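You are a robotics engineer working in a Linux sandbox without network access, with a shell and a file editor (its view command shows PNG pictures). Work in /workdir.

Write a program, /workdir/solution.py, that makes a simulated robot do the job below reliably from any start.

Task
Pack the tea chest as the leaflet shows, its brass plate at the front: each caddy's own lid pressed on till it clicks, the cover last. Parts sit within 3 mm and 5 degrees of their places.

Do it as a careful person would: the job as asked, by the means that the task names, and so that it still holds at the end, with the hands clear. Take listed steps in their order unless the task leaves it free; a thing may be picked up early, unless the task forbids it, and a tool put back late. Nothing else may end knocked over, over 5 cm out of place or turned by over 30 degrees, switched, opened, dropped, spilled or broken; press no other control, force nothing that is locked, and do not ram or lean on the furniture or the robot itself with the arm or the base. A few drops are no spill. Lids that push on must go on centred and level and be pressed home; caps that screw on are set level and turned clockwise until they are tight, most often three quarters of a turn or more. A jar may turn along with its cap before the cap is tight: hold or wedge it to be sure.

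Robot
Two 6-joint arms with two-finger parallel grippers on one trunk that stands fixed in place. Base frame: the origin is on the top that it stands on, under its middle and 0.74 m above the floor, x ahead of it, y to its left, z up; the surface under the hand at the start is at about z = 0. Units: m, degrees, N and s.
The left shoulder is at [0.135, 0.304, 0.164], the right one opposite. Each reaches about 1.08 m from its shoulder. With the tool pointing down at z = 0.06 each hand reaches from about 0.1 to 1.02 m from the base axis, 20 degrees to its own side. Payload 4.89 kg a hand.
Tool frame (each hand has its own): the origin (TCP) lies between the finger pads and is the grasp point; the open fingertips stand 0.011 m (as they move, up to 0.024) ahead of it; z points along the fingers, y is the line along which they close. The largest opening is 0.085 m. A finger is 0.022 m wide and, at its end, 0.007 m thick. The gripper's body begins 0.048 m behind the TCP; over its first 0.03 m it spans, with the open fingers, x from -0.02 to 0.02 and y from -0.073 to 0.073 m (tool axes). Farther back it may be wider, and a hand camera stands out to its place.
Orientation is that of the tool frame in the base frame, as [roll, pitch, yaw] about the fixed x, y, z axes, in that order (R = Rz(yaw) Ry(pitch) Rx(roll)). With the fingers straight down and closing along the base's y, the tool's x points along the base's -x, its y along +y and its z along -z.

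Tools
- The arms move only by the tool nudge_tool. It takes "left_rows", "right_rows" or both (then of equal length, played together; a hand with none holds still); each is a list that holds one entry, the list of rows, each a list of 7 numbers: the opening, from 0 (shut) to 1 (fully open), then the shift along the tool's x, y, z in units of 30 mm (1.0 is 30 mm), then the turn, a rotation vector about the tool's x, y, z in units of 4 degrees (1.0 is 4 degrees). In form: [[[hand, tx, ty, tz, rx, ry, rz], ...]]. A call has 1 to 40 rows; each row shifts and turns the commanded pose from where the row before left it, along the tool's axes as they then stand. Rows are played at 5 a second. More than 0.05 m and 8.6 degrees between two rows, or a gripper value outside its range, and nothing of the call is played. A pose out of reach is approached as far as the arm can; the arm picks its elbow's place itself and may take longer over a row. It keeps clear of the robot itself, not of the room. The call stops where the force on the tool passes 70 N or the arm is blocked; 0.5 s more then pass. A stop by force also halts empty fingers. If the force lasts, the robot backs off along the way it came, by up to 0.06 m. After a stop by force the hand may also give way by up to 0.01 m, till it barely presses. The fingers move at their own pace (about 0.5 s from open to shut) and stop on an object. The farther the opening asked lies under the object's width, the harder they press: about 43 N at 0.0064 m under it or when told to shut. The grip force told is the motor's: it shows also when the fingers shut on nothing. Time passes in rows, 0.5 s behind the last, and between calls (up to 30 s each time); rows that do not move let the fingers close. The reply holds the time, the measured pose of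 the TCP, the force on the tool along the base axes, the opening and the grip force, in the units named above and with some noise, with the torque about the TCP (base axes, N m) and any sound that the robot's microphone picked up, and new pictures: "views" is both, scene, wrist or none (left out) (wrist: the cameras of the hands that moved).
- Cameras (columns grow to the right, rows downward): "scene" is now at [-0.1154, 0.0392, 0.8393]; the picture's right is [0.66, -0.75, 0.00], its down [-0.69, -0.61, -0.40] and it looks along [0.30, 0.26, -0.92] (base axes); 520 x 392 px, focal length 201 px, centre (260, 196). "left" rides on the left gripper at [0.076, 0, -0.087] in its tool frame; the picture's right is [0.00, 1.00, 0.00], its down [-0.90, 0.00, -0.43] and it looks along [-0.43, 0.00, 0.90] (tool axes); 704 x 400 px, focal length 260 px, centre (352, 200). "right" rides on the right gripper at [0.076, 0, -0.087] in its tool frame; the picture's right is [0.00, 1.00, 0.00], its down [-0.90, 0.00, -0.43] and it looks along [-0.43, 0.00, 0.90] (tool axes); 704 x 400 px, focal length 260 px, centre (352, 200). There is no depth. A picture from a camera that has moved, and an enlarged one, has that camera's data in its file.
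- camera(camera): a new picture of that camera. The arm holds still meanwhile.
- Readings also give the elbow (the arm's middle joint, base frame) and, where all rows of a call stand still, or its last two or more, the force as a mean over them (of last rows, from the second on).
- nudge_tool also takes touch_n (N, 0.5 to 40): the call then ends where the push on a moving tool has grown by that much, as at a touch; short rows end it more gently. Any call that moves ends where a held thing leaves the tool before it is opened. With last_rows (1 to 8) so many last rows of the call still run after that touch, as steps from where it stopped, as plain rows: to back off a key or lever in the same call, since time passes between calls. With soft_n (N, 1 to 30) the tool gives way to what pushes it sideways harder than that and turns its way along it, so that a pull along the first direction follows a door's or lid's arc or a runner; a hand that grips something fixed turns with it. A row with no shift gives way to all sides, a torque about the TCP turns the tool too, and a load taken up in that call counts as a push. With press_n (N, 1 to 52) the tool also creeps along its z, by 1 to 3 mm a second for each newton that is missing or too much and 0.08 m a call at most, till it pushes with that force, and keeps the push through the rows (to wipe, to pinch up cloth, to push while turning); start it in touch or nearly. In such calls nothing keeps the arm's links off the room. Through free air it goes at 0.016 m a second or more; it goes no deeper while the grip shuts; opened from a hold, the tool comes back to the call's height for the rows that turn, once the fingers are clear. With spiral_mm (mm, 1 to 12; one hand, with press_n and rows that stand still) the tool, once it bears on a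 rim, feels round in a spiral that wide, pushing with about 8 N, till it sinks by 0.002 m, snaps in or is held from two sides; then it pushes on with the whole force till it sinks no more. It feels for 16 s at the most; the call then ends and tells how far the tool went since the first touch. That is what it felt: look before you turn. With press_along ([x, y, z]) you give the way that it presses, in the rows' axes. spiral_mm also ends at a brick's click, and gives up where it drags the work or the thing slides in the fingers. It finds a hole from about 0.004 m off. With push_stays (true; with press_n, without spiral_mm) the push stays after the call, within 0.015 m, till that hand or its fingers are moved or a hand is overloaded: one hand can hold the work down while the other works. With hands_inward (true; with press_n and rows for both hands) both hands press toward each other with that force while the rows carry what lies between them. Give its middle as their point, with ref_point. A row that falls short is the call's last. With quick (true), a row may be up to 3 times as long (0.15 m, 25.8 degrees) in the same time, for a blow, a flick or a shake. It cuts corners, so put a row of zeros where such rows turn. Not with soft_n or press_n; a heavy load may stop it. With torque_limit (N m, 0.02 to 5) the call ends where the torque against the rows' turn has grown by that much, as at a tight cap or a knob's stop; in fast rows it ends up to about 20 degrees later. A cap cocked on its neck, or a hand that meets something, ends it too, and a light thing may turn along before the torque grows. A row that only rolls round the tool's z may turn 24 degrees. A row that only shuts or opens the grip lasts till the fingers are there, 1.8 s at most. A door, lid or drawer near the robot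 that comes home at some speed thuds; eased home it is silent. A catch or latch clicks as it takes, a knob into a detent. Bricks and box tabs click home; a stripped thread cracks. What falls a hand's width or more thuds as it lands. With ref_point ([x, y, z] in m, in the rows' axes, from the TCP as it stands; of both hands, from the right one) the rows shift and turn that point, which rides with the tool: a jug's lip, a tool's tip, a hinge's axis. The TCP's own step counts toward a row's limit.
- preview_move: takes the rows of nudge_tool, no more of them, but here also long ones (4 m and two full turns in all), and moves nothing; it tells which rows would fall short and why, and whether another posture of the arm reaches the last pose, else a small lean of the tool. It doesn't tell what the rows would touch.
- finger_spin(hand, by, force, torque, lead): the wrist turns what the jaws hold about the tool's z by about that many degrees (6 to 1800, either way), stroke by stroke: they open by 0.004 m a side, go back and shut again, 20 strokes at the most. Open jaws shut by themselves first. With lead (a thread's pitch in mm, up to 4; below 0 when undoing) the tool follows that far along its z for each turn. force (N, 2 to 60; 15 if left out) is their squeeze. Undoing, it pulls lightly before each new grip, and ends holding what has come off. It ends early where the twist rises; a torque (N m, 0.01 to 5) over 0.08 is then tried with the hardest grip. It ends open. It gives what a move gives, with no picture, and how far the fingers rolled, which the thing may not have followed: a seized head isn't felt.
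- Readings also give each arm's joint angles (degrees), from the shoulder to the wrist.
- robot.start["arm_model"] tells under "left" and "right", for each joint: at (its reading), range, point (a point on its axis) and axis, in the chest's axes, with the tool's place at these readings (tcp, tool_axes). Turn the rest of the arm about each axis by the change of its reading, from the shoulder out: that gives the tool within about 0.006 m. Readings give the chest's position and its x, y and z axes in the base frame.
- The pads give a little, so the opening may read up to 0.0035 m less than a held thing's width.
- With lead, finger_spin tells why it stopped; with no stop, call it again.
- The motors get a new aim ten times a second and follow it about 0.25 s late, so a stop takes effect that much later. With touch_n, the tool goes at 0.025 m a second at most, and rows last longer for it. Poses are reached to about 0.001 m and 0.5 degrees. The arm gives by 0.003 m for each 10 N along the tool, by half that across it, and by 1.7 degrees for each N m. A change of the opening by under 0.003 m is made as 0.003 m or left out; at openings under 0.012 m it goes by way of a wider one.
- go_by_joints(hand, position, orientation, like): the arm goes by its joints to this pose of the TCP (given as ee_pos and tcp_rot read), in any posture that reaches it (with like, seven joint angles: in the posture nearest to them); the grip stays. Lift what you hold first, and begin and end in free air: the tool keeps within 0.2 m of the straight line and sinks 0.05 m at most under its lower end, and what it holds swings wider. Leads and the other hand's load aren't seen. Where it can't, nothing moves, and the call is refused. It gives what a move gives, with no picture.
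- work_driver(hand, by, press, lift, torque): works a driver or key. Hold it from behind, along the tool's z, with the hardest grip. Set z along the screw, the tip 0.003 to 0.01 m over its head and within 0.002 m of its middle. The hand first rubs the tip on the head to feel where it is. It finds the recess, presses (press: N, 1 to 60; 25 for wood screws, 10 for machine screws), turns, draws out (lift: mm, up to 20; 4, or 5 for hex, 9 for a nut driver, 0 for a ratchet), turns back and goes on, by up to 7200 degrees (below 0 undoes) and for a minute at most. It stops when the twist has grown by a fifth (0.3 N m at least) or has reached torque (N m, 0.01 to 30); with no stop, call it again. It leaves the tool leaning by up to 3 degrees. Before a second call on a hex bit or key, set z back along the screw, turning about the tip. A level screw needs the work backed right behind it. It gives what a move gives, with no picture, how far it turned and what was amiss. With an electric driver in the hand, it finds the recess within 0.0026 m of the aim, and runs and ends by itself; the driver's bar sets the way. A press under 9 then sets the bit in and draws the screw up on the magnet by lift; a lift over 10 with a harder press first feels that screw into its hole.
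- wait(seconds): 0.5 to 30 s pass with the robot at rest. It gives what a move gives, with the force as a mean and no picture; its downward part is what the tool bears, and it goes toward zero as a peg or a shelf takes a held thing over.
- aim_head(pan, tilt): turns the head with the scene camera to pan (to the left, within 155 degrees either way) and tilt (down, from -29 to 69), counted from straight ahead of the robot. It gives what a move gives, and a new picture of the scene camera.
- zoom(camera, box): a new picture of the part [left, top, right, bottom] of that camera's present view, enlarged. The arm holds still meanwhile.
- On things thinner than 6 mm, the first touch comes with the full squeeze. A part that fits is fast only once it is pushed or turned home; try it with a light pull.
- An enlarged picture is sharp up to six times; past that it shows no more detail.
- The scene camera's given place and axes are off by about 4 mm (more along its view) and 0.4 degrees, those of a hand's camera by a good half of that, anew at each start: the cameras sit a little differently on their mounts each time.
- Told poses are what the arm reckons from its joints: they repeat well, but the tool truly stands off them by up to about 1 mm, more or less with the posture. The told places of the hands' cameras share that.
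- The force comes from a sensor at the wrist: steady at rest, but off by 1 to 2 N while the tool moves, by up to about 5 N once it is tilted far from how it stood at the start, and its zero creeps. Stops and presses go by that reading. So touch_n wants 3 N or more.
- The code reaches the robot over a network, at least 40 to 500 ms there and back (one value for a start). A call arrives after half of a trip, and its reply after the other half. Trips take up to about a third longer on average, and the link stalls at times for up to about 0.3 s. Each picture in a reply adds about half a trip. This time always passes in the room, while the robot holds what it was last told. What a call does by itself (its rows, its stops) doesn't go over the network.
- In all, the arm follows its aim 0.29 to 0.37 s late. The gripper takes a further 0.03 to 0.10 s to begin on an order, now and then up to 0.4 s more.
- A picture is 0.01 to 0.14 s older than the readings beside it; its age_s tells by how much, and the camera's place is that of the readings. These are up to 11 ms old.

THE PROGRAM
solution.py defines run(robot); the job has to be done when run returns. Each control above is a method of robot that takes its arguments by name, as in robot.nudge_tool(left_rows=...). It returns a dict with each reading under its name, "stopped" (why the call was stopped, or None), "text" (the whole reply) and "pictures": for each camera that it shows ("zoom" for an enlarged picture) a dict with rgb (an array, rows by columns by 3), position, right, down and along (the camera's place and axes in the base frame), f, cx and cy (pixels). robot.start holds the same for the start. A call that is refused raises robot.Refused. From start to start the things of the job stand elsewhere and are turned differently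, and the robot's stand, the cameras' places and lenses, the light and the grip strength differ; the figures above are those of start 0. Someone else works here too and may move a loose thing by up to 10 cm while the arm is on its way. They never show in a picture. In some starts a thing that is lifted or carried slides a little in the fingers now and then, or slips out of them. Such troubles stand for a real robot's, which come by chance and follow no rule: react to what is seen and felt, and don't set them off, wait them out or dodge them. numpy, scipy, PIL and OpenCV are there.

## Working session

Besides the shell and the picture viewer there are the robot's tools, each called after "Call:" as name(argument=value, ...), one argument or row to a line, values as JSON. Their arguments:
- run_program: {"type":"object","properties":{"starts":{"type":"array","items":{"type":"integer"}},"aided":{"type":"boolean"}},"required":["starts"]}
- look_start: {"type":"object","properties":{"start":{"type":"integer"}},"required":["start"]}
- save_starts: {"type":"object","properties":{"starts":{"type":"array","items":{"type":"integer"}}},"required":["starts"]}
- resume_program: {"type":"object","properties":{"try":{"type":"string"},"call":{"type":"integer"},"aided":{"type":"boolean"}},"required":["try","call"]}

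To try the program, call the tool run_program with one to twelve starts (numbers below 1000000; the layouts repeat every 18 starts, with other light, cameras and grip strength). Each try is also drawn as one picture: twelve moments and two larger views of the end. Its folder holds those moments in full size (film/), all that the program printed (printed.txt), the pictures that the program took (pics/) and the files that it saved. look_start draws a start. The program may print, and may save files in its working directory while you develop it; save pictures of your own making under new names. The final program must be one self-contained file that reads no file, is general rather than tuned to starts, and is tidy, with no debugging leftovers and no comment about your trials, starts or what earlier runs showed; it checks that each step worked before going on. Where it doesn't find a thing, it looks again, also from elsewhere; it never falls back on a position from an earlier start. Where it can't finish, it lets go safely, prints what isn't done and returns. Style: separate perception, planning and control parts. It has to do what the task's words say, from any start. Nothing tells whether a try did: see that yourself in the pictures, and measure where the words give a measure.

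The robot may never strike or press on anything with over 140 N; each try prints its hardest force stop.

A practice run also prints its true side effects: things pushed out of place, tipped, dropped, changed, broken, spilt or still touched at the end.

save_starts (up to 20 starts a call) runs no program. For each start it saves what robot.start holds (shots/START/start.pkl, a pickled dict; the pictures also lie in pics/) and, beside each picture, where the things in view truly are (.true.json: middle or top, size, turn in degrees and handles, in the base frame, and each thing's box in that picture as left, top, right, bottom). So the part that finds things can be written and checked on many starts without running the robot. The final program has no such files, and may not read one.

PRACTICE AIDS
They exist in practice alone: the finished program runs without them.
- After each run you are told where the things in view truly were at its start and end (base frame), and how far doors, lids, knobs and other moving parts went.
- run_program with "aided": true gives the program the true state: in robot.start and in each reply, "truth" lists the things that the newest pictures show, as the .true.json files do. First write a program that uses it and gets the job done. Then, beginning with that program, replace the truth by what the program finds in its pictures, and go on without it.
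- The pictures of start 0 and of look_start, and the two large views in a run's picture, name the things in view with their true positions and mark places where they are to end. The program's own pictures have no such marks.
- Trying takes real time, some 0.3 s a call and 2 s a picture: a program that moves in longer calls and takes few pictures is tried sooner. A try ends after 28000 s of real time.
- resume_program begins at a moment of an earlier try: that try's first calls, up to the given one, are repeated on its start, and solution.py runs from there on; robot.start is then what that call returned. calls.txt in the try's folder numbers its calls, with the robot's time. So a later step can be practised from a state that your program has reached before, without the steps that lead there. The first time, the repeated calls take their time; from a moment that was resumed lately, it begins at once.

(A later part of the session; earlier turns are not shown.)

```bash
cd /workdir && cat src/70_job.py | cut -c1-200
```

```text
# ---------------------------------------------------------------- the job

SURVEY_HEIGHT = 0.36
ABOVE_FINGERS = (138, 0, 566, 243)      # the part of a hand's picture that the fingers leave free
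ATTEMPTS = 10       # at each step of the job
MOVES = 7           # of things in one attempt


@dataclass
class Move:
    """An arm's carry of a thing to a seat, which is given in the axes of a named base or of the table."""
    name: str
    arm: Arm
    carry: Carry
    base: str | None
    seat: np.ndarray
    onward: "Move" = None           # the other arm's move, if that one takes the thing over in the air
    in_hand: np.ndarray = None      # the thing's pose in the tool's axes, once it is held
    tries: int = 0


class Job:
    """What is known of the table, and the steps that pack the chest."""

    def __init__(self, robot):
        self.arms = [Arm(robot, "left"), Arm(robot, "right")]
        self.refused = robot.Refused
        self.things = {}
        self.astray = {}        # for each thing that is not where it was, the stations left to look from
        self.failed_picks = []
        self.move = None        # the one whose thing is in a hand
        self.labels_read = set()
        self.packed = set()     # let go of in the chest
        self.home = set()       # and felt or heard to be right down

    # ------------------------------------------------------------ the arms

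    def other(self, arm):
        return self.arms[arm is self.arms[0]]

    def arms_for(self, *points):
        """The arms that may work at these points, the better suited first.

        Once the cover is on the arms don't change over: a shoulder could sweep against its knob.
        """
        def trouble(arm):
            distances = [arm.reach.distance(point) for point in points]
            shooing = self.other(arm).reach.station_clear_of(points) > max(self.other(arm).station, 1)
            return (sum(max(0.27 - d, d - 0.84, 0) for d in distances)
                    + 0.02 * (arm is not self.arm) + 0.04 * shooing + 0.3 * arm.holds())

        arms = [self.arm] if "cover" in self.packed else sorted(self.arms, key=trouble)
        return [arm for arm in arms if all(0.11 < arm.reach.distance(point) < 0.97 for point in points)]

    def take(self, arm, *points):
        """Make an arm the working one, with the other one out of its way."""
        self.other(arm).park(self.other(arm).reach.station_clear_of(points))
        arm.come_back()
        self.arm = arm

    def visit(self, arm, tools, most=12):
        """Fly to each of these poses that the arm can reach, giving up after so many that it cannot."""
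        for tool in tools:
            if room(hand_at(tool, arm.WIDEST), self.obstacles(arm)) < 0.008 or any(
                    room(thing, [arm.reach.shoulder(tool)]) < 0.003 for thing in self.others()):
                continue
            if not arm.holds():
                arm.opening = arm.WIDEST
            if arm.try_to_fly(tool):
                yield tool
            elif (most := most - 1) == 0:
                return

    def views_from_all_sides(self, arm, thing, yaw=0.0, detail=None, framing=CLOSE):
        """Pictures of a thing from ever new sides, none of them edge-on to the detail that matters."""
        taken = []
        fresh = (tool for tool in viewpoints(arm.reach, thing.middle, yaw, framing)
                 if all(abs(wrap(yaw_of(tool) - before)) > 55 for before in taken)
                 and not edge_on(apply(tool, HAND_CAMERA[:3, 3]), detail or thing))
        for tool in self.visit(arm, fresh):
            taken.append(yaw_of(tool))
            yield arm.look_at(thing, detail or thing) if framing is CLOSE else arm.picture(ABOVE_FINGERS)

    def calibrate(self, arm):
        """Learn once how this arm's camera sits on its mount, from pictures of the chest."""
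        chest = self.things["chest"]
        if arm.mount_error is not None or arm.reach.distance(chest.place) > 0.97:
            return
        self.take(arm, chest.place)
        views = list(islice(self.views_from_all_sides(arm, chest), 3))
        found = mount_error_from(views, chest, self.others("chest"))
        if found is None:
            self.lose("chest")
        arm.mount_error = found[0]
        self.note("chest", found[1])

    # ------------------------------------------------------------ knowing where things are

    def others(self, *names):
        return [thing for name, thing in self.things.items() if name not in names]

    def pose_of(self, name):
        return self.things[name].pose if name else np.eye(4)

    def obstacles(self, arm, but=None, points=()):
        """The things on the table, and the other arm's shoulder once it has made room at these points."""
        idle = self.other(arm)
        station = max(idle.station, idle.reach.station_clear_of(points))
        return [*self.others(but), idle.reach.shoulder(idle.reach.parked(station))]

    def note(self, name, thing):
        """Keep a thing's new pose. What is packed moves with the chest."""
        if name == "chest":
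            change = thing.pose @ inv(self.things[name].pose)
            for packed in self.packed:
                self.things[packed] = self.things[packed].at(change @ self.things[packed].pose)
            for arm in self.arms:
                arm.reach.backdrop = thing.place[0] + LEAFLETS_BEHIND_CHEST
        self.things[name] = thing
        for arm in self.arms:
            arm.travel_height = max(TRAVEL_HEIGHT, *(other.points[:, 2].max() + 0.045 for other in self.others()))

    def survey(self, spot, yaw):
        """A wide picture from high above a spot, in a list that is empty if no arm gets there."""
        tool = hand_pose((*spot, SURVEY_HEIGHT), yaw)
        for arm in self.arms_for(tool[:3, 3]):
            self.take(arm, tool[:3, 3])
            for _ in self.visit(arm, [tool]):
                return [arm.picture(ABOVE_FINGERS)]
        return []

    def search(self, names, near=None):
        """Look over the table until all these things are found, first round a point if one is given."""
        stations = [] if near is None else [(near[:2], yaw) for yaw in (0, 70, -70)]
        census, found = Census(names, self.others(*names)), {}
        stations += [(spot, yaw) for yaw in (0, 70) for spot in SURVEY_SPOTS]
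        for visited, (spot, yaw) in enumerate(stations):
            if len(found) == len(names) and (near is not None or visited >= MAIN_SPOTS):
                break
            for view in self.survey(spot, yaw):
                census.add(view)
            found = census.identify()
        for name, thing in found.items():
            before = self.things.setdefault(name, thing)
            turned = wrap(yaw_of(thing.pose) - yaw_of(before.pose), 180)
            self.note(name, thing.at(upright(*thing.place, yaw_of(before.pose) + turned)))
            self.labels_read.discard(name)
        if len(found) < len(names):
            raise Setback("not found: " + ", ".join(name for name in names if name not in found))

    def mislay(self, name):
        """Note that a thing has to be looked for."""
        self.astray.setdefault(name, search_stations(self.things[name], self.things["chest"]))
        self.labels_read.discard(name)

    def lose(self, name):
        """Begin the step anew, for a thing is not where it was."""
        self.mislay(name)
        raise Setback(f"the {name} was not where it had been")

    def find_astray(self):
        """Find what has fallen or was moved, and also the neighbours that have gone with it."""
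        for name in sorted(self.astray, key=lambda name: name != "chest"):
            if self.things[name].kind in (CHEST, FULL_RACK):
                self.search([name], self.things[name].place)
            else:
                missing = []
                if not any(self.locate(name, *station, missing) for station in self.astray[name]):
                    raise Setback(f"the {name} is nowhere to be seen")
                for neighbour in list(missing):
                    self.locate(neighbour, self.things[neighbour], 0, [])
            del self.astray[name]

    def locate(self, name, guess, yaw, missing):
        """Look for a thing in any attitude round a guess, from afar and then from near; tell if it was found.

        The names of other things that the last pictures show to be out of place are left in missing.
        """
        for framing, radius in ((WIDE, 0.2), (CLOSE, 0.05)):
            views = list(islice(self.views_of(guess, yaw, framing=framing), 3))
            missing[:] = [other for other in self.loose_in(views) if other != name and not self.refit(views, other, 3)]
            guess = len(views) > 1 and find_anyhow(views, guess, paint_of(name), radius, self.others(name, *missing))
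            if not guess:
                return False
        if guess.support < 0.65:
            return False
        self.note(name, guess)
        self.labels_read.discard(name)
        missing[:] = [other for other in missing if not self.refit(views, other, 3)]
        return True

    def loose_in(self, views):
        """The names of the loose, standing things that two of these pictures show."""
        return [name for name, thing in self.things.items() if name not in ("chest", "rack", *self.packed) and thing.stands
                and sum(view.shows(thing.points).mean() > 0.8 for view in views) > 1]

    def refit(self, views, name, leeway, along=None, rise=0.0):
        """Bring a thing's pose up to date from pictures, and tell whether it was there.

        It may have moved so many mm across, along and upward.
        """
        thing = self.things[name]
        loose = looseness(leeway, leeway if along is None else along, rise, yaw=0 if thing.kind in ROUND else leeway / 2)
        fitted = fit(views, thing, loose, self.others(name), thing.pose if thing.stands else pose(thing.middle))
        there = fitted is not None and fitted.support > LEAST_SUPPORT[thing.kind]
        if there:
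            self.note(name, fitted)
        return there

    def views_of(self, thing, yaw=0.0, detail=None, framing=CLOSE, also=()):
        """Pictures of a thing from one side after another, by whichever arm can take them.

        None is edge-on to the detail that matters. An arm that can also work at further points goes first.
        """
        for arm in dict.fromkeys([*self.arms_for(thing.middle, *also), *self.arms_for(thing.middle)]):
            self.calibrate(arm)
            self.take(arm, thing.middle)
            yield from self.views_from_all_sides(arm, thing, yaw, detail, framing)

    def find_front(self):
        """Turn the chest's own axes so that its brass plate is at their front."""
        for half_turn in (0, 180):
            self.note("chest", self.things["chest"].at(self.pose_of("chest") @ upright(0, 0, 0, half_turn)))
            plate = Thing(PLATE, self.pose_of("chest"))
            views = (view for aside in (-0.09, 0, 0.09)
                     for view in self.views_of(plate.at(plate.pose @ upright(0, aside)), yaw_of(plate.pose), plate))
            if any(shows_plate(view, self.things["chest"]) for view in islice(views, 2)):
                return
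        self.mislay("chest")
        raise Setback("the brass plate was not seen")

    def sort_out_rack(self):
        """Tell the dividers in the rack apart."""
        for view in islice(self.views_of(self.things["rack"], yaw_of(self.pose_of("rack"))), 3):
            found = dividers_in_rack(view, self.others("rack"))
            if found:
                self.things.update(zip(("rack", *(part.name for part in LEAFLET[:3])), found))
                return
        self.lose("rack")

    def examine(self, name):
        """Look closely at a standing thing: its place, its colour and a caddy's label."""
        thing, seen_from = self.things[name], []
        facing = yaw_of(thing.pose) if thing.kind in DIVIDERS else 0
        for earlier, view in enumerate(islice(self.views_of(thing, facing, also=[self.things["chest"].place]), 4)):
            if self.refit([view], name, 4):
                if thing.kind in ROUND and not seen_from:
                    self.check_colour(view, name)
                seen_from.append(unit(view.eye - self.things[name].place))
                if thing.kind is not CADDY or name in self.labels_read or self.read_label(view, name):
                    return
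            elif earlier and not seen_from:
                break
        if not seen_from:
            self.lose(name)
        blank_side = np.degrees(np.arctan2(*np.sum(seen_from, axis=0)[1::-1]))
        self.things[name] = self.things[name].at(upright(*self.things[name].place, blank_side))

    def check_colour(self, view, name):
        thing = self.things[name]
        thing.misfits = (thing.misfits + colour_misfits(view, thing)) / 2
        loose = {key: other for key, other in self.things.items() if other.kind is thing.kind and key not in self.packed}
        self.things.update(renamed_by_paint(loose))
        self.labels_read -= {key for key in loose if self.things[key] is not loose[key]}
        if self.things[name] is not thing:
            raise Setback("that one has another colour")

    def read_label(self, view, name):
        caddy = self.things[name]
        yaw = label_yaw(view, caddy, self.others(name))
        if yaw is not None:
            self.things[name] = caddy.at(upright(*caddy.place, yaw))
            self.labels_read.add(name)
        return yaw is not None

    # ------------------------------------------------------------ moving things

    def chooser(self, arm, name, points):
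        return Chooser(arm.reach, self.obstacles(arm, name, points), self.failed_picks)

    def plan(self, name, base, seats, grips):
        """A move that takes a thing to one of these seats, or None."""
        thing, base_pose = self.things[name], self.pose_of(base)
        goals = [base_pose @ seat for seat in seats]
        points = [thing.middle, *(goal[:3, 3] for goal in goals[:1])]
        for arm in self.arms_for(*points):
            for carry in islice(self.chooser(arm, name, points).carries(thing, goals, grips), 40):
                self.calibrate(arm)
                self.take(arm, *points)
                if arm.can_make(carry):
                    return Move(name, arm, carry, base, inv(base_pose) @ carry.goal)
        return None

    def plan_relay(self, name, base, seats):
        """A move that takes a thing to one of these seats by way of both hands, or None."""
        thing, base_pose = self.things[name], self.pose_of(base)
        goals = [base_pose @ seat for seat in seats]
        for giver in self.arms_for(thing.middle) if goals else ():
            arms = giver, self.other(giver), giver
            choosers = [self.chooser(arm, name, [thing.middle, goals[0][:3, 3]]) for arm in arms[:2]]
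            for chain in relays(*choosers, thing, goals, spare_grips(thing.kind)):
                for arm in arms[1:]:
< truncated lines 306-344 >
...n to be bare; the best first."""
        views, given = [], []
        obstacles = [*self.others(name), *keep_off]
        for patch in islice(free_patches(self.things[name], seats, self.things["chest"], reaches, obstacles), 600):
            if any(apart(patch.pose, before) < 0.05 for before in given):
                continue
            if not any(view.frames(footprint(patch)).all() for view in views):
                views += self.survey(patch.place[:2] + (0.05, 0), 0)
            if any(is_bare(view, patch, self.others()) for view in views):
                given.append(patch.pose)
                yield patch.pose

    def plan_to_table(self, name, keep_off=()):
        """A move that stands a thing on bare table, where it is easier to get at; or None."""
        seats = seats_on_table(self.things[name])
        nearest = [min((arm.reach for arm in self.arms), key=lambda reach: abs(reach.distance(point) - 0.55))
                   for point in (self.things[name].place, self.things["chest"].place)]
        moves = (self.plan_stop(name, None, [patch @ seat for seat in seats])
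                 for patch in islice(self.bare_patches(name, seats, nearest, keep_off), 4))
        return next(filter(None, moves), None)

    def options(self, part):
        """Moves for a part, the better first: to its seat, to where it stands free, or of what is in its way."""
        name, thing = part.name, self.things[part.name]
        yield self.plan_to_seat(part)
        yield self.plan_twin_to_seat(part)
        if thing.kind in DIVIDERS:
            yield self.plan_stop(name, "rack", seats_in_rack(thing, self.things["rack"], self.others(name, "rack")))
        elif can_be_gripped(thing, self.others(name)):
            yield self.plan_to_table(name)
        space = working_space(thing)
        crowding = {key: room(other, [space]) for key, other in self.things.items()
                    if other.kind in (*ROUND, COVER) and key not in (name, *self.packed)}
        for neighbour in sorted(crowding, key=crowding.get):
            if crowding[neighbour] < 0.01:
                yield self.plan_to_table(neighbour, keep_off=[space])

    def grasp(self, move):
        """Close the fingers on a thing, after a last look from just above it."""
        name, arm, grip = move.name, move.arm, move.carry.grip
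        arm.opening = grip.opening
        self.failed_picks.append(move.carry.pick)       # until it has worked
        near = backed_off(move.carry.pick, APPROACH)
        arm.fly(at_height(near, max(near[2, 3], 0.105)))
        thing = self.things[name]
        seen_edge_on = thing.kind in DIVIDERS and thing.stands
        if not self.refit([arm.look_at(thing)], name, 2, along=0.3 if seen_edge_on else None):
            self.lose(name)
        move.carry = replace(move.carry, thing=self.things[name])
        near = backed_off(move.carry.pick, APPROACH)
        try:
            arm.go(at_height(near, arm.aim[2, 3]))
            arm.go(near, touch_n=6)
            arm.close_on(move.carry.pick, grip)
        except Setback:
            self.mislay(name)
            arm.let_go(grip.opening)
            raise
        self.failed_picks.pop()
        move.in_hand = centred_between_fingers(inv(arm.tool) @ self.pose_of(name) @ grip.righting, grip)
        self.move = move

    def fetch(self, part):
        """Take a part in hand for its seat or, if no arm can carry it there, begin a detour."""
        if not self.things[part.name].stands:
            self.mislay(part.name)
        self.find_astray()
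        if self.things[part.name].stands:
            self.examine(part.name)
        move = next(filter(None, self.options(part)), None)
        if move:
            self.grasp(move)
            return
        self.mislay(part.name)
        if not (part.kind in DIVIDERS and self.nudge_free(part.name)):
            raise Setback("no arm can carry it")

    def nudge_free(self, name):
        """Push a divider out of a corner, and tell whether an arm could."""
        divider = self.things[name]
        for arm in self.arms_for(divider.middle):
            for start, end in islice(self.chooser(arm, name, [divider.middle]).nudges(divider), 12):
                self.take(arm, divider.middle)
                if arm.try_to_fly(at_height(start, 0.12)):
                    nudge(arm, start, end)
                    arm.rise()
                    return True
        return False

    def goal(self):
        return self.pose_of(self.move.base) @ self.move.seat

    def measure_load(self, *also_shown):
        """See how the load sits in the hand, and give the picture."""
        move, arm = self.move, self.move.arm
        thing = self.things[move.name].at(arm.tool @ move.in_hand)
        view = arm.look_at(thing, *also_shown)
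        held = fit_held(view, thing, arm.tool)
        if held is None:
            raise Setback(f"the {move.name} was not seen in the hand")
        self.things[move.name], move.in_hand = held, inv(arm.tool) @ held.pose
        return view

    def hand_over(self):
        """Pass the load to the other hand, in free air."""
        move, onward = self.move, self.move.onward
        giver, taker, grip = move.arm, onward.arm, onward.carry.grip
        giver.rise(move.carry.height)
        self.take(giver, MEETING_POINT)
        giver.fly(move.carry.drop, move.carry.height)
        self.measure_load()
        pick = grip.pick(self.things[move.name])
        taker.come_back()
        taker.opening = grip.opening
        taker.fly(backed_off(pick, 2 * APPROACH))
        try:
            taker.go(backed_off(pick, APPROACH))
            taker.close_on(pick, grip)
        except Setback:
            taker.let_go(grip.opening, 2 * APPROACH)
            raise
        onward.in_hand = centred_between_fingers(inv(taker.tool) @ self.pose_of(move.name), grip)
        self.move = onward
        giver.let_go(move.carry.grip.release_opening, 2 * APPROACH)
        self.take(taker, MEETING_POINT)

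    def bring_over(self):
        """Carry the load to where the camera sees both it and its goal, and measure both there."""
        move, goal = self.move, self.goal()
        arm, height = move.arm, move.carry.height
        arm.rise(height)
        self.take(arm, goal[:3, 3])
        above = at_height(goal @ move.carry.grip.tool, height + 0.015)
        ahead = shifted(above, *(-0.035 * unit(above[:2, 0])))
        if not any(arm.try_to_fly(tool, height) for tool in (ahead, above) if np.isfinite(arm.reach.strain(tool))):
            raise Setback("its goal is out of reach")
        view = self.measure_load(self.things[move.base] if move.base else self.things[move.name].at(goal))
        if move.base and not self.refit([view], move.base, 2, rise=0.7 * (move.base == "chest")) and move.base != "rack":
            self.lose("chest")

    def set_down(self, goal, rims=()):
        """Lower the load to a goal and let go of it. Tell how far above the goal it came to rest."""
        move, arm = self.move, self.move.arm
        arm.go(at_height(goal @ inv(move.in_hand), arm.aim[2, 3]))
        arm.sounds = ""
        height = Feeler(arm, self.things[move.name].kind, move.in_hand, goal).lower(rims)
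        self.release(goal)
        return height

    def release(self, resting_pose):
        move, arm = self.move, self.move.arm
        self.note(move.name, self.things[move.name].at(resting_pose))
        self.move = None
        arm.follow(line(arm.aim, at_height(arm.aim, arm.tool[2, 3] - 0.0005)))
        arm.let_go(move.carry.grip.release_opening)

    def deliver(self):
        """Take the load to its goal. After two failures it is put down, to be gripped afresh."""
        move = self.move
        kind = move.carry.thing.kind
        move.tries += 1
        if move.tries > 2:
            self.put_down()
        elif move.onward:
            self.hand_over()
        else:
            self.bring_over()
            height = self.set_down(self.goal(), {None: (), "rack": (BARS,)}.get(move.base, RIMS[kind]))
            if move.base not in (None, "rack"):
                self.packed.add(move.name)
                if move.arm.heard_click() or (kind is not LID and height < SEATED_WITHIN) or kind is CADDY:
                    self.home.add(move.name)

    def put_down(self):
        """Put the load back where it stood or, if it did not stand anywhere, on bare table."""
        move, arm = self.move, self.move.arm
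        origin = move.carry.thing
        self.failed_picks.append(move.carry.pick)
        goal, rims = origin.pose, (BARS,) if origin.kind in DIVIDERS else ()
        if not origin.stands:
            seat = stood(origin.kind, FINGERS_DOWN @ move.in_hand[:3, :3])
            patch = next(self.bare_patches(move.name, [seat], [arm.reach]), None)
            goal, rims = at_height(goal, min(goal[2, 3], 0.05)) if patch is None else patch @ seat, ()
        self.take(arm, goal[:3, 3])
        arm.fly(at_height(goal @ inv(move.in_hand), move.carry.height), move.carry.height)
        self.leave(goal, rims)
        self.mislay(move.name)

    def leave(self, goal, rims=()):
        """Set the load down, and let go of it even if it comes to rest short of its goal."""
        try:
            self.set_down(goal, rims)
        except Setback:
            if not (self.move and self.move.arm.holds()):
                raise
            self.release(self.move.arm.tool @ self.move.in_hand)

    def press_home(self, part):
        """Press a lid until it clicks, or push another part down until its top is where it belongs."""
        thing = self.things[part.name]
        top = apply(thing.pose, (0, 0, part.kind.points[:, 2].max()))
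        for arm in self.arms_for(top):
            self.take(arm, top)
            for tool in pressing_poses(arm.reach, top, yaw_of(arm.tool))[:12]:
                lift = 0.02 if part.kind is LID else 0.035
                if arm.try_to_fly(shifted(tool, dz=lift), tool[2, 3] + lift):
                    height = press_down(arm, tool, (15, 25, 35, 45, 52) if part.kind is LID else (10,))
                    arm.rise()
                    if arm.heard_click() if part.kind is LID else height < SEATED_WITHIN:
                        self.home.add(part.name)
                        return
                    self.unpack(part)
                    raise Setback("it did not go home")
        raise Setback("no arm can press it")

    def unpack(self, part):
        self.packed.discard(part.name)
        self.home.discard(part.name)
        self.mislay(part.name)

    def centre(self, part):
        """Shift a caddy to the middle of its cell, by its lid if it has one."""
        thing = self.things[part.name]
        seat = pose(part.seat[:3, 3], (inv(self.pose_of("chest")) @ thing.pose)[:3, :3])
        move = self.plan(part.name, "chest", [seat], GRIPS[part.kind])
        if not move:
            raise Setback("no arm can centre it")
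        self.grasp(move)
        move.arm.rise(move.arm.aim[2, 3] + 0.003)
        self.leave(self.goal())

    def offset_from_seat(self, part):
        """How far a packed part lies from its seat, as seen from the first side that shows it; None if none does."""
        for view in islice(self.views_of(self.things["chest"], 30, self.things[part.name]), 3):
            if part.kind is COVER or self.refit([view], "chest", 2, rise=0.7):
                seat = self.things["chest"].pose @ part.seat
                self.things[part.name] = self.things[part.name].at(at_height(self.things[part.name].pose, seat[2, 3]))
                if self.refit([view], part.name, 1.5, along=0 if part.kind in DIVIDERS else None):
                    return apart(self.things[part.name].pose, seat)
        return None

    def check_seated(self, part):
        for tolerance in (0.0018, 0.0022, 0.0026):
            offset = self.offset_from_seat(part)
            if offset is not None and offset < (tolerance if part.kind in ROUND else 0.0026):
                return
            if offset is None or part.kind not in ROUND:
                break
            self.centre(part)
        self.unpack(part)
        raise Setback("it was not seen in its seat")

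    # ------------------------------------------------------------ the whole job

    def take_stock(self):
        names = ["chest", "rack", *(part.name for part in LEAFLET if part.kind not in DIVIDERS)]
        unknown = [name for name in names if name not in self.things]
        if unknown:
            self.search(unknown)
        self.find_astray()
        self.find_front()
        self.sort_out_rack()

    def install(self, part):
        """Go on with a part from whatever state it is in, until it is seen in its seat."""
        for _ in range(MOVES):
            if not self.move and part.name not in self.packed:
                self.fetch(part)
            if self.move:
                self.find_astray()
                self.deliver()
        if part.name not in self.packed:
            raise Setback("it did not get to its seat")
        if part.name not in self.home:
            self.press_home(part)
        self.check_seated(part)

    def recover(self):
        """Bring the working hand up into free air, and note it if its load has slipped out."""
        move = self.move
        if move and not move.arm.holds():
            slipped = move.arm.tool @ move.in_hand
            beneath = [place for place in (move.carry.thing.pose, self.goal())
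                       if apart(place, slipped) < 0.01 and place[2, 3] < 0.1]
            self.things[move.name] = self.things[move.name].at([*beneath, upright(*slipped[:2, 3])][0])
            self.mislay(move.name)
            self.move = None
        for arm in self.arms:
            arm.rise(self.move.carry.height if self.move and arm is move.arm else None)

    def persist(self, title, step, *arguments):
        """Try a step until it works, and tell whether it did."""
        for _ in range(ATTEMPTS):
            try:
                self.recover()
                step(*arguments)
                return True
            except (Setback, self.refused) as setback:
                print(f"{title}: {setback}")
        return False

    def withdraw(self):
        if self.move:
            self.put_down()
        self.arm.opening = Arm.WIDEST
        self.arm.rise(0.3)

    def pack(self):
        """Follow the leaflet, with a second look at the lids before the cover hides them."""
        lids = [part for part in LEAFLET if part.kind is LID]
        steps = [*LEAFLET[:-1], *lids, LEAFLET[-1]]
        if self.persist("taking stock", self.take_stock):
            while steps and self.persist(steps[0].name, self.install, steps[0]):
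                del steps[0]
        self.persist("withdrawing", self.withdraw)
        if steps:
            print("Not done:", ", ".join(part.name for part in LEAFLET if part in steps))
        else:
            print("The tea chest is packed.")


def run(robot):
    Job(robot).pack()
```

```bash
cd /workdir && sed -n 304,346p src/70_job.py | cut -c1-200; cat dev/hook.py dev/hook_drop.py dev/lg.sh | cut -c1-200
```

```text
            for chain in relays(*choosers, thing, goals, spare_grips(thing.kind)):
                for arm in arms[1:]:
                    self.calibrate(arm)
                self.take(giver, thing.middle)
                if all(arm.can_make(carry) for arm, carry in zip(arms, chain)):
                    move = Move(name, arms[len(chain) - 1], chain[-1], base, inv(base_pose) @ chain[-1].goal)
                    for arm, carry in reversed(list(zip(arms, chain[:-1]))):
                        move = Move(name, arm, carry, None, carry.goal, onward=move)
                    return move
        return None

    def plan_stop(self, name, base, seats):
        """A move that stands a thing at one of these seats by whatever grips, or None."""
        thing = self.things[name]
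        gentle = [grip for grip in spare_grips(thing.kind) if grip.way[2] < -0.8 and abs(grip.pick(thing)[2, 0]) < 0.6]
        return (thing.stands and self.plan(name, base, seats, GRIPS[thing.kind]) or self.plan(name, base, seats, gentle)
                or thing.kind is not COVER and self.plan_relay(name, base, seats) or None)

    def plan_to_seat(self, part):
        if not self.things[part.name].stands or (part.kind is CADDY and part.name not in self.labels_read):
            return None
        base = part.name.replace("lid", "caddy") if part.kind is LID else "chest"
        seat = upright(0, 0, 0.05) if part.kind is LID else part.seat
        seats = [seat @ upright(0, 0, 0, yaw) for yaw in same_looking_turns(part.kind)]
        return self.plan(part.name, base, seats, GRIPS[part.kind])

    def plan_twin_to_seat(self, part):
        """The short dividers are alike: where the first has fallen, the second may take its place."""
        names = [name for name, thing in self.things.items() if thing.kind is SHORT and name not in self.packed]
        thing = self.things[part.name]
        if part.name not in names or len(names) < 2 or thing.stands or room(thing, [working_space(self.things["chest"])]) < 0:
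            return None
        twins = [self.things[name] for name in names]
        self.things.update(zip(names, twins[::-1]))
        move = self.plan_to_seat(part)
        if not move:
            self.things.update(zip(names, twins))
        return move

    def bare_patches(self, name, seats, reaches, keep_off=()):
        """Patches of table with room for a thing at these seats, that are seen to be bare; the best first."""
        views, given = [], []
        obstacles = [*self.others(name), *keep_off]


# ======== dev hook ========
import pickle as _pk, traceback as _tb, time as _time
np.set_printoptions(precision=1, suppress=True, linewidth=200)
_LOG = open('log.txt', 'w'); _S = dict(t=0, n=0, pics=0, truth=None, job=None); _SHOTS = []; _T = {}; _TMAX = 2400
def _log(*a):
    print(f"[{_S['n']} {_S['t']:.0f}s]", *a, file=_LOG, flush=True)
class _Robot:
    def __init__(s, r): s.r = r; s.start = r.start; s.Refused = r.Refused
    def __getattr__(s, name):
        f = getattr(s.r, name)
        def call(**k):
            if _S['t'] > _TMAX: print('TIME CAP'); raise SystemError
            t0, s0 = _time.time(), _S['t']; r = f(**k); _S['n'] += 1; _S['t'] = r.get('time') or _S['t']
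            a = _T.setdefault(name + ('/short' if name == 'nudge_tool' and _S['t'] - s0 < 2.6 else ''), [0, 0, 0]); a[0] += 1; a[1] += _time.time() - t0; a[2] += _S['t'] - s0
            if r.get('pictures'): _S['truth'] = r.get('truth'); _S['pics'] += 1; _S['rgb'] = list(r['pictures'].values())[0]['rgb']
            if name == 'preview_move' and 'every row' not in r['text']: _log('   preview', list(k)[0][:1], r['text'][r['text'].find('(row'):][:70])
            if r.get('stopped') or r.get('heard'): _log('   stopped', str(r.get('stopped'))[:110], 'heard', r.get('heard'), 'gap', r.get('left_finger_gap'), r.get('right_finger_gap'))
            return r
        return call
def _p(T): return f"({T[0,3]*1000:.1f},{T[1,3]*1000:.1f},{T[2,3]*1000:.1f} y{yaw_of(T):.1f} t{min(tilt_of(T),180-tilt_of(T)):.1f})"
def _err(t):
    key = {'chest': 'tea chest', 'caddy': 'tea caddy', 'lid': 'caddy lid'}.get(t.kind.name, t.kind.name)
    c = [q for q in _S['truth'] or [] if key in q['name']]
    if not c: return ''
    q = min(c, key=lambda q: norm(q['centre'] - t.middle))
    return f"err{(t.middle - q['centre']) * 1000} dyaw {wrap(yaw_of(t.pose) - q['yaw'] - 90, 360 if t.kind is CADDY else 180):.1f} TILT {q['tilt']} {q['name'].split()[0]}"
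_fit = fit
def fit(view, thing, loose, others=(), pivot=None):
    import sys
    r = _fit(view, thing, loose, others, pivot); who = sys._getframe(1).f_code.co_name
    if who not in ('<listcomp>', '<genexpr>', 'find_all', 'dividers_in_rack', 'fit_freely', 'fit_level') and (len(view) == 1 or not r or r.support < .6):
        _log(f"  fit#{len(_SHOTS)-1}", who, thing.kind.name, r and f"{r.support:.2f} {_p(r.pose)} moved{(r.middle - thing.middle) * 1000} {_err(r)}")
        _SHOTS[-1]['fits'].append((thing.kind.name, thing.pose, loose, pivot, r and r.pose, [(o.kind.name, o.pose) for o in others]))
    return r
_fa = find_anyhow
def find_anyhow(views, lost, paint, radius, known):
    r = _fa(views, lost, paint, radius, known)
    _log('  ANYHOW', lost.kind.name, radius, 'round', np.round(lost.middle * 1000), r and f"s{r.support:.2f} at {r.middle * 1000} tilt {tilt_of(r.pose):.0f} {_err(r)}")
    _SHOTS[-1]['anyhow'] = (len(views), lost.kind.name, lost.pose, paint, radius, [(o.kind.name, o.pose) for o in known], r and r.pose)
    return r
_picture = Arm.picture
def _pic(s, box):
    v = _picture(s, box)
    _SHOTS.append(dict(jpg=cv2.imencode('.jpg', _S['rgb'][..., ::-1], [cv2.IMWRITE_JPEG_QUALITY, 97, cv2.IMWRITE_JPEG_SAMPLING_FACTOR, cv2.IMWRITE_JPEG_SAMPLING_FACTOR_444])[1] if len(_SHOTS) < 230 el
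                       things={n: (t.kind.name, t.pose) for n, t in _S['job'].things.items()}))
    _log(f" picture#{len(_SHOTS)-1}", s.side, _p(s.tool), f"f{v.f:.0f}")
    return v
Arm.picture = _pic
_follow = Arm.follow
def _f(s, poses, **k):
    r = _follow(s, poses, **k)
    if poses and (len(poses) > 1 and poses[-1] is poses[-2] or k): _log('      at', _p(s.tool), 'aim', poses[-1][:3, 3] * 1000, 'F', s.force, 'M', np.round(s.torque * 100), *k.values())
    return r
Arm.follow = _f
def _wrap(name):
    f = getattr(Job, name)
    def g(s, *a, **k):
        _log(name, *[getattr(x, 'name', None) or getattr(x, 'side', None) or (x if isinstance(x, str) else '') for x in a])
        try: r = f(s, *a, **k)
        except Setback as e: _log('SETBACK', name, e); raise
        m = r if name in ('plan', 'plan_relay') else None
        while m:
            _log('  ->', m.arm.side, 'pick', _p(m.carry.pick), 'drop', _p(m.carry.drop), 'w', m.carry.grip.width, 'open', round(m.carry.grip.opening, 3), 'G' * m.carry.grip.grounded, 'righting', round
            m = m.onward
        if name == 'grasp': _log('  gap', a[0].arm.gap)
        if name in ('set_down', 'offset_from_seat'): _log('  =>', name, r and round(r * 1000, 1))
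        if name == 'read_label': _log('  label', r, _err(s.things[a[1]]))
        return r
    setattr(Job, name, g)
for _n in ('search', 'examine', 'plan', 'plan_to_table', 'locate', 'mislay', 'grasp', 'read_label', 'bring_over', 'check_seated', 'offset_from_seat', 'set_down', 'put_down', 'plan_relay', 'hand_over',
    if hasattr(Job, _n): _wrap(_n)
_init = Job.__init__
def _i(s, robot): _S['job'] = s; _init(s, robot)
Job.__init__ = _i
_run = run
def run(robot):
    t0 = _time.time()
    try: _run(_Robot(robot))
    except SystemError: pass
    except Exception: _log(_tb.format_exc()); print(_tb.format_exc()[-200:])
    finally:
        _pk.dump(_SHOTS, open('log.pkl', 'wb'))
        _log({k: [round(x) for x in v] for k, v in _T.items()}); _log('END', sorted(_S['job'].home), f"real {_time.time()-t0:.0f} cpu {_time.process_time():.0f}")
        print(len(_S['job'].home), 'done', f"real {_time.time()-t0:.0f} cpu {_time.process_time():.0f} sim {_S['t']:.0f} calls {_S['n']} pics {_S['pics']}")


# ======== induced drops ========
_install = Job.install; _over = Job.bring_over; _DROPPED = set(); _rng = None
def _bring(job):
    global _rng
    _rng = _rng or np.random.default_rng(int(abs(job.things['chest'].place[0]) * 1e7))
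    m = job.move; arm = m.arm; kind = m.carry.thing.kind
    key = m.name if m.base not in (None, 'rack') else None
    if key and key not in _DROPPED and not _DROPPED.add(key) and _rng.random() < _P.get(kind, 0) and len(_GONE) < _MOST:
        _GONE.append(key)
        up = at_height(arm.aim, m.carry.height)
        poses = [at_height(arm.aim, z) for z in np.linspace(arm.aim[2, 3], m.carry.height, 4)[1:]] + [t for leg in arm.reach.route(up, at_height(m.carry.drop, m.carry.height + .015), m.carry.height) f
        k = int(min(_rng.geometric(.2), len(poses))); poses = (poses + [poses[-1]] * 2)[:k + 2]
        rows = arm.rows(poses); rr = list(rows.values())[0][0]
        for r in rr[k:]: r[0] = (m.carry.grip.width + 0.008) / 0.085
        arm.read(arm.robot.nudge_tool(**rows)); arm.aim, arm.aim_known = arm.tool, False
        _log('DROP', m.name, k, 'of', len(poses)); print('DROP', m.name)
        arm.set_opening(0)
        raise Setback('induced drop')
    _over(job)
_GONE = []
Job.bring_over = _bring
def _inst(job, part):
    if part.kind not in _ONLY: raise SystemError
    _install(job, part)
Job.install = _inst
#!/bin/bash
# dev/lg.sh RUN [from-call] [lines]
grep -v "^\[[0-9]* [0-9]*s\]       at\|picture#\|SETBACK install\|\] install\|\] locate\|\] mislay\|\] examine\|\] grasp\|\] bring_over\|\] set_down\|\] check_seated\|\] offset_from\|\] plan \|preview
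```

```bash
cd /workdir && cat src/60_control.py | cut -c1-200
```

```text
# ---------------------------------------------------------------- control

class Setback(Exception):
    """A step went wrong in a way that a fresh look and another try may mend."""


class Arm:
    """One arm with its gripper and its camera."""
    WIDEST = 0.085
    PICTURE = np.array([704.0, 400.0])

    def __init__(self, robot, side):
        self.robot, self.side, self.reach = robot, side, Reach(side)
        self.mount_error = None
        self.opening = self.WIDEST
        self.station = 0        # where it is parked, if it is
        self.travel_height = TRAVEL_HEIGHT
        self.sounds = ""
        self.read(robot.start)
        self.aim, self.aim_known = self.tool, True      # the commanded pose, reckoned from the rows

    def read(self, reply):
        def own(name):
            return reply.get(f"{self.side}_{name}")

        self.tool = pose(own("ee_pos"), Rotation.from_euler("xyz", own("tcp_rot"), degrees=True).as_matrix())
        self.gap = own("finger_gap")
        self.force = np.array(own("wrist_force") if own("mean force") is None else own("mean force"))
        self.torque = np.array(own("wrist_torque"))
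        self.sounds += str(reply.get("heard") or "")

    def rows(self, poses):
        steps = [inv(before) @ after for before, after in zip([self.aim, *poses], poses)]
        rows = [[min(self.opening / self.WIDEST, 1), *step[:3, 3] / 0.03,
                 *np.degrees(rotation_vector(step[:3, :3])) / 4] for step in steps]
        return {f"{self.side}_rows": [np.array(rows).tolist()]}

    def can_follow(self, legs):
        """Whether the arm could run through these legs of poses, clear of the robot itself."""
        thinned = ([tool for leg in legs for tool in leg[::-stride][::-1]] for stride in range(1, 20))
        poses = next(poses for poses in thinned if len(poses) <= 40)
        return not poses or "every row is in reach" in self.robot.preview_move(**self.rows(poses))["text"]

    def can_make(self, carry):
        """Whether the arm could come to a carry's pick, make the carry, and draw back after it."""
        near, clear = backed_off(carry.pick, APPROACH), backed_off(carry.drop, APPROACH)
        return self.can_follow([*self.route(near), line(near, carry.pick), *carry.route(self.reach), line(carry.drop, clear)])

    def follow(self, poses, **options):
        """Run through poses, and tell why the arm stopped early if it did."""
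        for first in range(0, len(poses), 40):
            batch = poses[first:first + 40]
            reply = self.robot.nudge_tool(**self.rows(batch), **options)
            self.read(reply)
            fell_short = self.aim_known and norm(self.tool[:3, 3] - batch[-1][:3, 3]) > 0.012
            if reply["stopped"] or fell_short or "press_n" in options:
                self.aim, self.aim_known = self.tool, False
                return reply["stopped"] or ("it fell short" if fell_short else None)
            self.aim = batch[-1]
        return None

    def run(self, poses, **options):
        stopped = self.follow(poses, **options)
        if stopped:
            raise Setback(f"the {self.side} arm stopped: {stopped}")

    def go(self, target, rest=0, **options):
        """Move in a straight line, then stand still for some rows."""
        self.run(line(self.aim, target) + [target] * rest, **options)

    def get_clear(self, target):
        """Go straight into free air. There the readings tell the aim, if a stop or a press left it unknown."""
        self.go(target, rest=0 if self.aim_known else 3)
        if not self.aim_known:
            self.aim, self.aim_known = self.tool, True

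    def rise(self, height=None):
        self.get_clear(at_height(self.aim, max(self.aim[2, 3], height or self.travel_height)))

    def route(self, target, height=None):
        return self.reach.route(self.aim, target, height or self.travel_height)

    def fly(self, target, height=None):
        """Go to a pose through free air, and there bring the reckoned aim nearer to the readings."""
        self.run([tool for leg in self.route(target, height) for tool in leg] + [target])
        slip = inv(self.aim) @ self.tool
        self.aim = self.aim @ twist(0.3 * np.r_[slip[:3, 3], rotation_vector(slip[:3, :3])])

    def try_to_fly(self, target, height=None):
        possible = self.can_follow(self.route(target, height))
        if possible:
            self.fly(target, height)
        return possible

    def park(self, station):
        """Turn away from the work, at least as far as this station."""
        while self.station < station:
            self.fly(self.reach.parked(self.station + 1))
            self.station += 1

    def come_back(self):
        while self.station > 1:
            self.fly(self.reach.parked(self.station - 1))
            self.station -= 1
        self.station = 0

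    def set_opening(self, opening):
        self.opening = opening
        self.run([self.aim])

    def close_on(self, pick, grip):
        """Slide the open fingers round a thing and shut them."""
        if grip.grounded:
            touched = self.follow(line(self.aim, shifted(pick, dz=-0.005)), touch_n=3)
            if self.tool[2, 3] > pick[2, 3] + 0.005:
                raise Setback("the fingers met something on the way down")
            advance = fingertip_reach(grip.width) - fingertip_reach(grip.opening)
            self.go(shifted(self.aim, dz=advance if touched else 0))
        else:
            self.go(pick, touch_n=6)
        self.set_opening(0)
        if not max(grip.width - 0.004, 0.002) < self.gap < grip.width + 0.003:
            raise Setback("the fingers did not close on it")

    def let_go(self, opening, distance=APPROACH):
        """Open the fingers, and draw them out along their length."""
        self.set_opening(opening)
        self.get_clear(backed_off(self.aim, distance))

    def holds(self):
        return self.opening == 0 and self.gap > 0.002

    def heard_click(self):
        return "snap" in self.sounds or "click" in self.sounds

    def picture(self, box):
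        reply = self.robot.zoom(camera=self.side, box=[float(edge) for edge in box])
        return View(reply["pictures"]["zoom"], hand_at(self.tool, self.gap),
                    np.zeros(6) if self.mount_error is None else self.mount_error)

    def look_at(self, *things):
        """A picture enlarged round these things."""
        seen = apply(inv(self.tool @ HAND_CAMERA), np.vstack([thing.points for thing in things]))
        pixels = np.clip(self.PICTURE / 2 + FOCAL_LENGTH * seen[:, :2] / seen[:, 2:], 0, self.PICTURE)
        low, high = pixels.min(axis=0) - 18, pixels.max(axis=0) + 18
        half = self.PICTURE / 2 * np.clip(((high - low) / self.PICTURE).max(), 0.42, 1)
        middle = np.clip((low + high) / 2, half, self.PICTURE - half)
        return self.picture([*(middle - half), *(middle + half)])


# Heights above its seat at which a part may catch on a rim of the chest, a caddy or the rack.
LIP, RIBS, BARS = 0.033, 0.0285, 0.014
RIMS = {LONG: (LIP, RIBS), SHORT: (0.044, LIP, RIBS, 0.022), CADDY: (0.044,), LID: (0.010,), COVER: (0.008,)}
SEATED_WITHIN = 0.0028


class Feeler:
    """Lowers a held part toward its seat in small steps, and reads the force after each."""
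    STEP = 1.0 * MM
    CAUGHT = 2.0

    def __init__(self, arm, kind, in_hand, seat):
        self.arm, self.kind, self.in_hand, self.seat = arm, kind, in_hand, seat
        self.axes = turn("z", np.degrees(np.arctan2(seat[1, 0], seat[0, 0])))       # level, with the seat's x
        self.aside, self.height, self.tilt = np.zeros(2), 0.0, 0.0
        self.unloaded = self.force = np.zeros(3)

    def tool(self):
        above_seat = shifted(self.seat, *self.axes @ (*self.aside, self.height))
        return above_seat @ pose(axes=turn("x", self.tilt)) @ inv(self.in_hand)

    def feel(self, rest=2, **options):
        """Go to the pose that is set, and tell how hard the part is pushed up there."""
        arm, target = self.arm, self.tool()
        arm.follow(line(arm.aim, target) + [target] * rest, **options)
        if not arm.holds():
            raise Setback("it left the fingers")
        self.force = arm.force @ self.axes - self.unloaded
        return self.force[2]

    def height_now(self):
        return self.height + self.arm.tool[2, 3] - self.tool()[2, 3]

    def lower(self, rims):
        """Lower the part past these rims until it rests, and tell how far above its seat that is."""
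        self.height = max(rims, default=0) + 0.008
        self.feel(rest=4)
        self.unloaded = self.force
        if LIP in rims:
            self.dip_one_end([rim for rim in rims if rim > LIP])
        for rim in rims:
            self.pass_rim(rim)
        self.height = 0.001
        self.feel(touch_n=5)
        self.height = self.height_now() - 0.002
        while self.feel() < 3.2 and self.height > -0.012:
            self.height -= 0.002
        if not -0.008 < self.height_now() < min((*rims, 0.01)) - 0.003:
            raise Setback(f"it came to rest {self.height_now() / MM:.0f} mm above its seat")
        return self.height_now()

    def dip_one_end(self, rims_above):
        """Bring a divider in aslant, until its lower end meets the chest's wall, and then level it."""
        rise, level = 0.004, (LIP + RIBS) / 2
        slant = np.degrees(rise / self.kind.points[:, 1].max())
        end = 1 if inv(self.in_hand)[1, 3] > 0 else -1
        self.aside[1], self.tilt = -0.004 * end, -slant * end
        for rim in rims_above:
            self.pass_rim(rim)
        self.height = level + rise
        while self.feel() > self.CAUGHT and self.height < LIP + 2 * rise:
            self.height += self.STEP
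        before = self.force[1]
        while (before - self.force[1]) * end < 1.3 and self.aside[1] * end < 0.0045:
            self.aside[1] += self.STEP * end
            self.feel()
        if (before - self.force[1]) * end < 1.3:
            self.aside[1] = 0
        self.height, self.tilt = self.height - rise, 0.0
        self.feel()

    def pass_rim(self, rim):
        """Creep past a rim, feeling round for the way in wherever the part catches."""
        steps_left = 8 if self.kind in ROUND else 24
        while self.height > rim - 0.0034:
            self.height = min(self.height - 1.2 * MM, rim)
            while (push := self.feel()) > 5.5 and self.height < rim + 0.006:
                self.height += self.STEP
            caught_at = self.aside
            for step in self.steps_round()[:steps_left] if push > self.CAUGHT else ():
                self.aside, steps_left = caught_at + step, steps_left - 1
                if self.feel() < push / 2:
                    break
            if self.force[2] > max(self.CAUGHT, push / 2):
                raise Setback("it caught on a rim")
            self.aside = self.aside + 0.5 * self.STEP * np.trunc(np.clip(self.force[:2] / 1.5, -1, 1))

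    def steps_round(self):
        """Steps aside from where the part is caught, the likelier ways in first."""
        hint = 0.2 * np.clip(self.force[:2], -1, 1)
        at_groove = RIBS - 0.004 < self.height < LIP - 0.004 or self.height < BARS + 0.003
        effort = (1, 2.5) if self.kind in DIVIDERS and at_groove else (1, 1)
        steps = np.array([step for step in product(range(-3, 4), repeat=2) if any(step)])
        return self.STEP * steps[np.argsort(norm(steps * effort, axis=1) - steps @ hint)]


def press_down(arm, tool, forces):
    """Press straight down at this pose with each force in turn until a click, and tell the height reached."""
    arm.set_opening(0)
    arm.sounds = ""
    arm.follow(line(arm.aim, shifted(tool, dz=-0.002)), touch_n=4)
    down = (arm.aim[:3, :3].T @ (0, 0, -1)).tolist()
    for force in forces:
        arm.follow([arm.aim] * 6, press_n=force, press_along=down)
        if arm.heard_click():
            break
    return arm.tool[2, 3] - tool[2, 3]


def nudge(arm, start, end):
    """Come down beside a thing with the shut fingertips, and push it along."""
    arm.set_opening(0)
    if arm.follow(line(arm.aim, shifted(start, dz=-0.002)), touch_n=3):
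        arm.go(shifted(arm.aim, dz=0.0015))
    arm.follow(line(arm.aim, shifted(arm.aim, *(end - start)[:3, 3])), touch_n=8)
    arm.follow(line(arm.aim, shifted(arm.aim, *0.005 * unit((start - end)[:3, 3]))))
```

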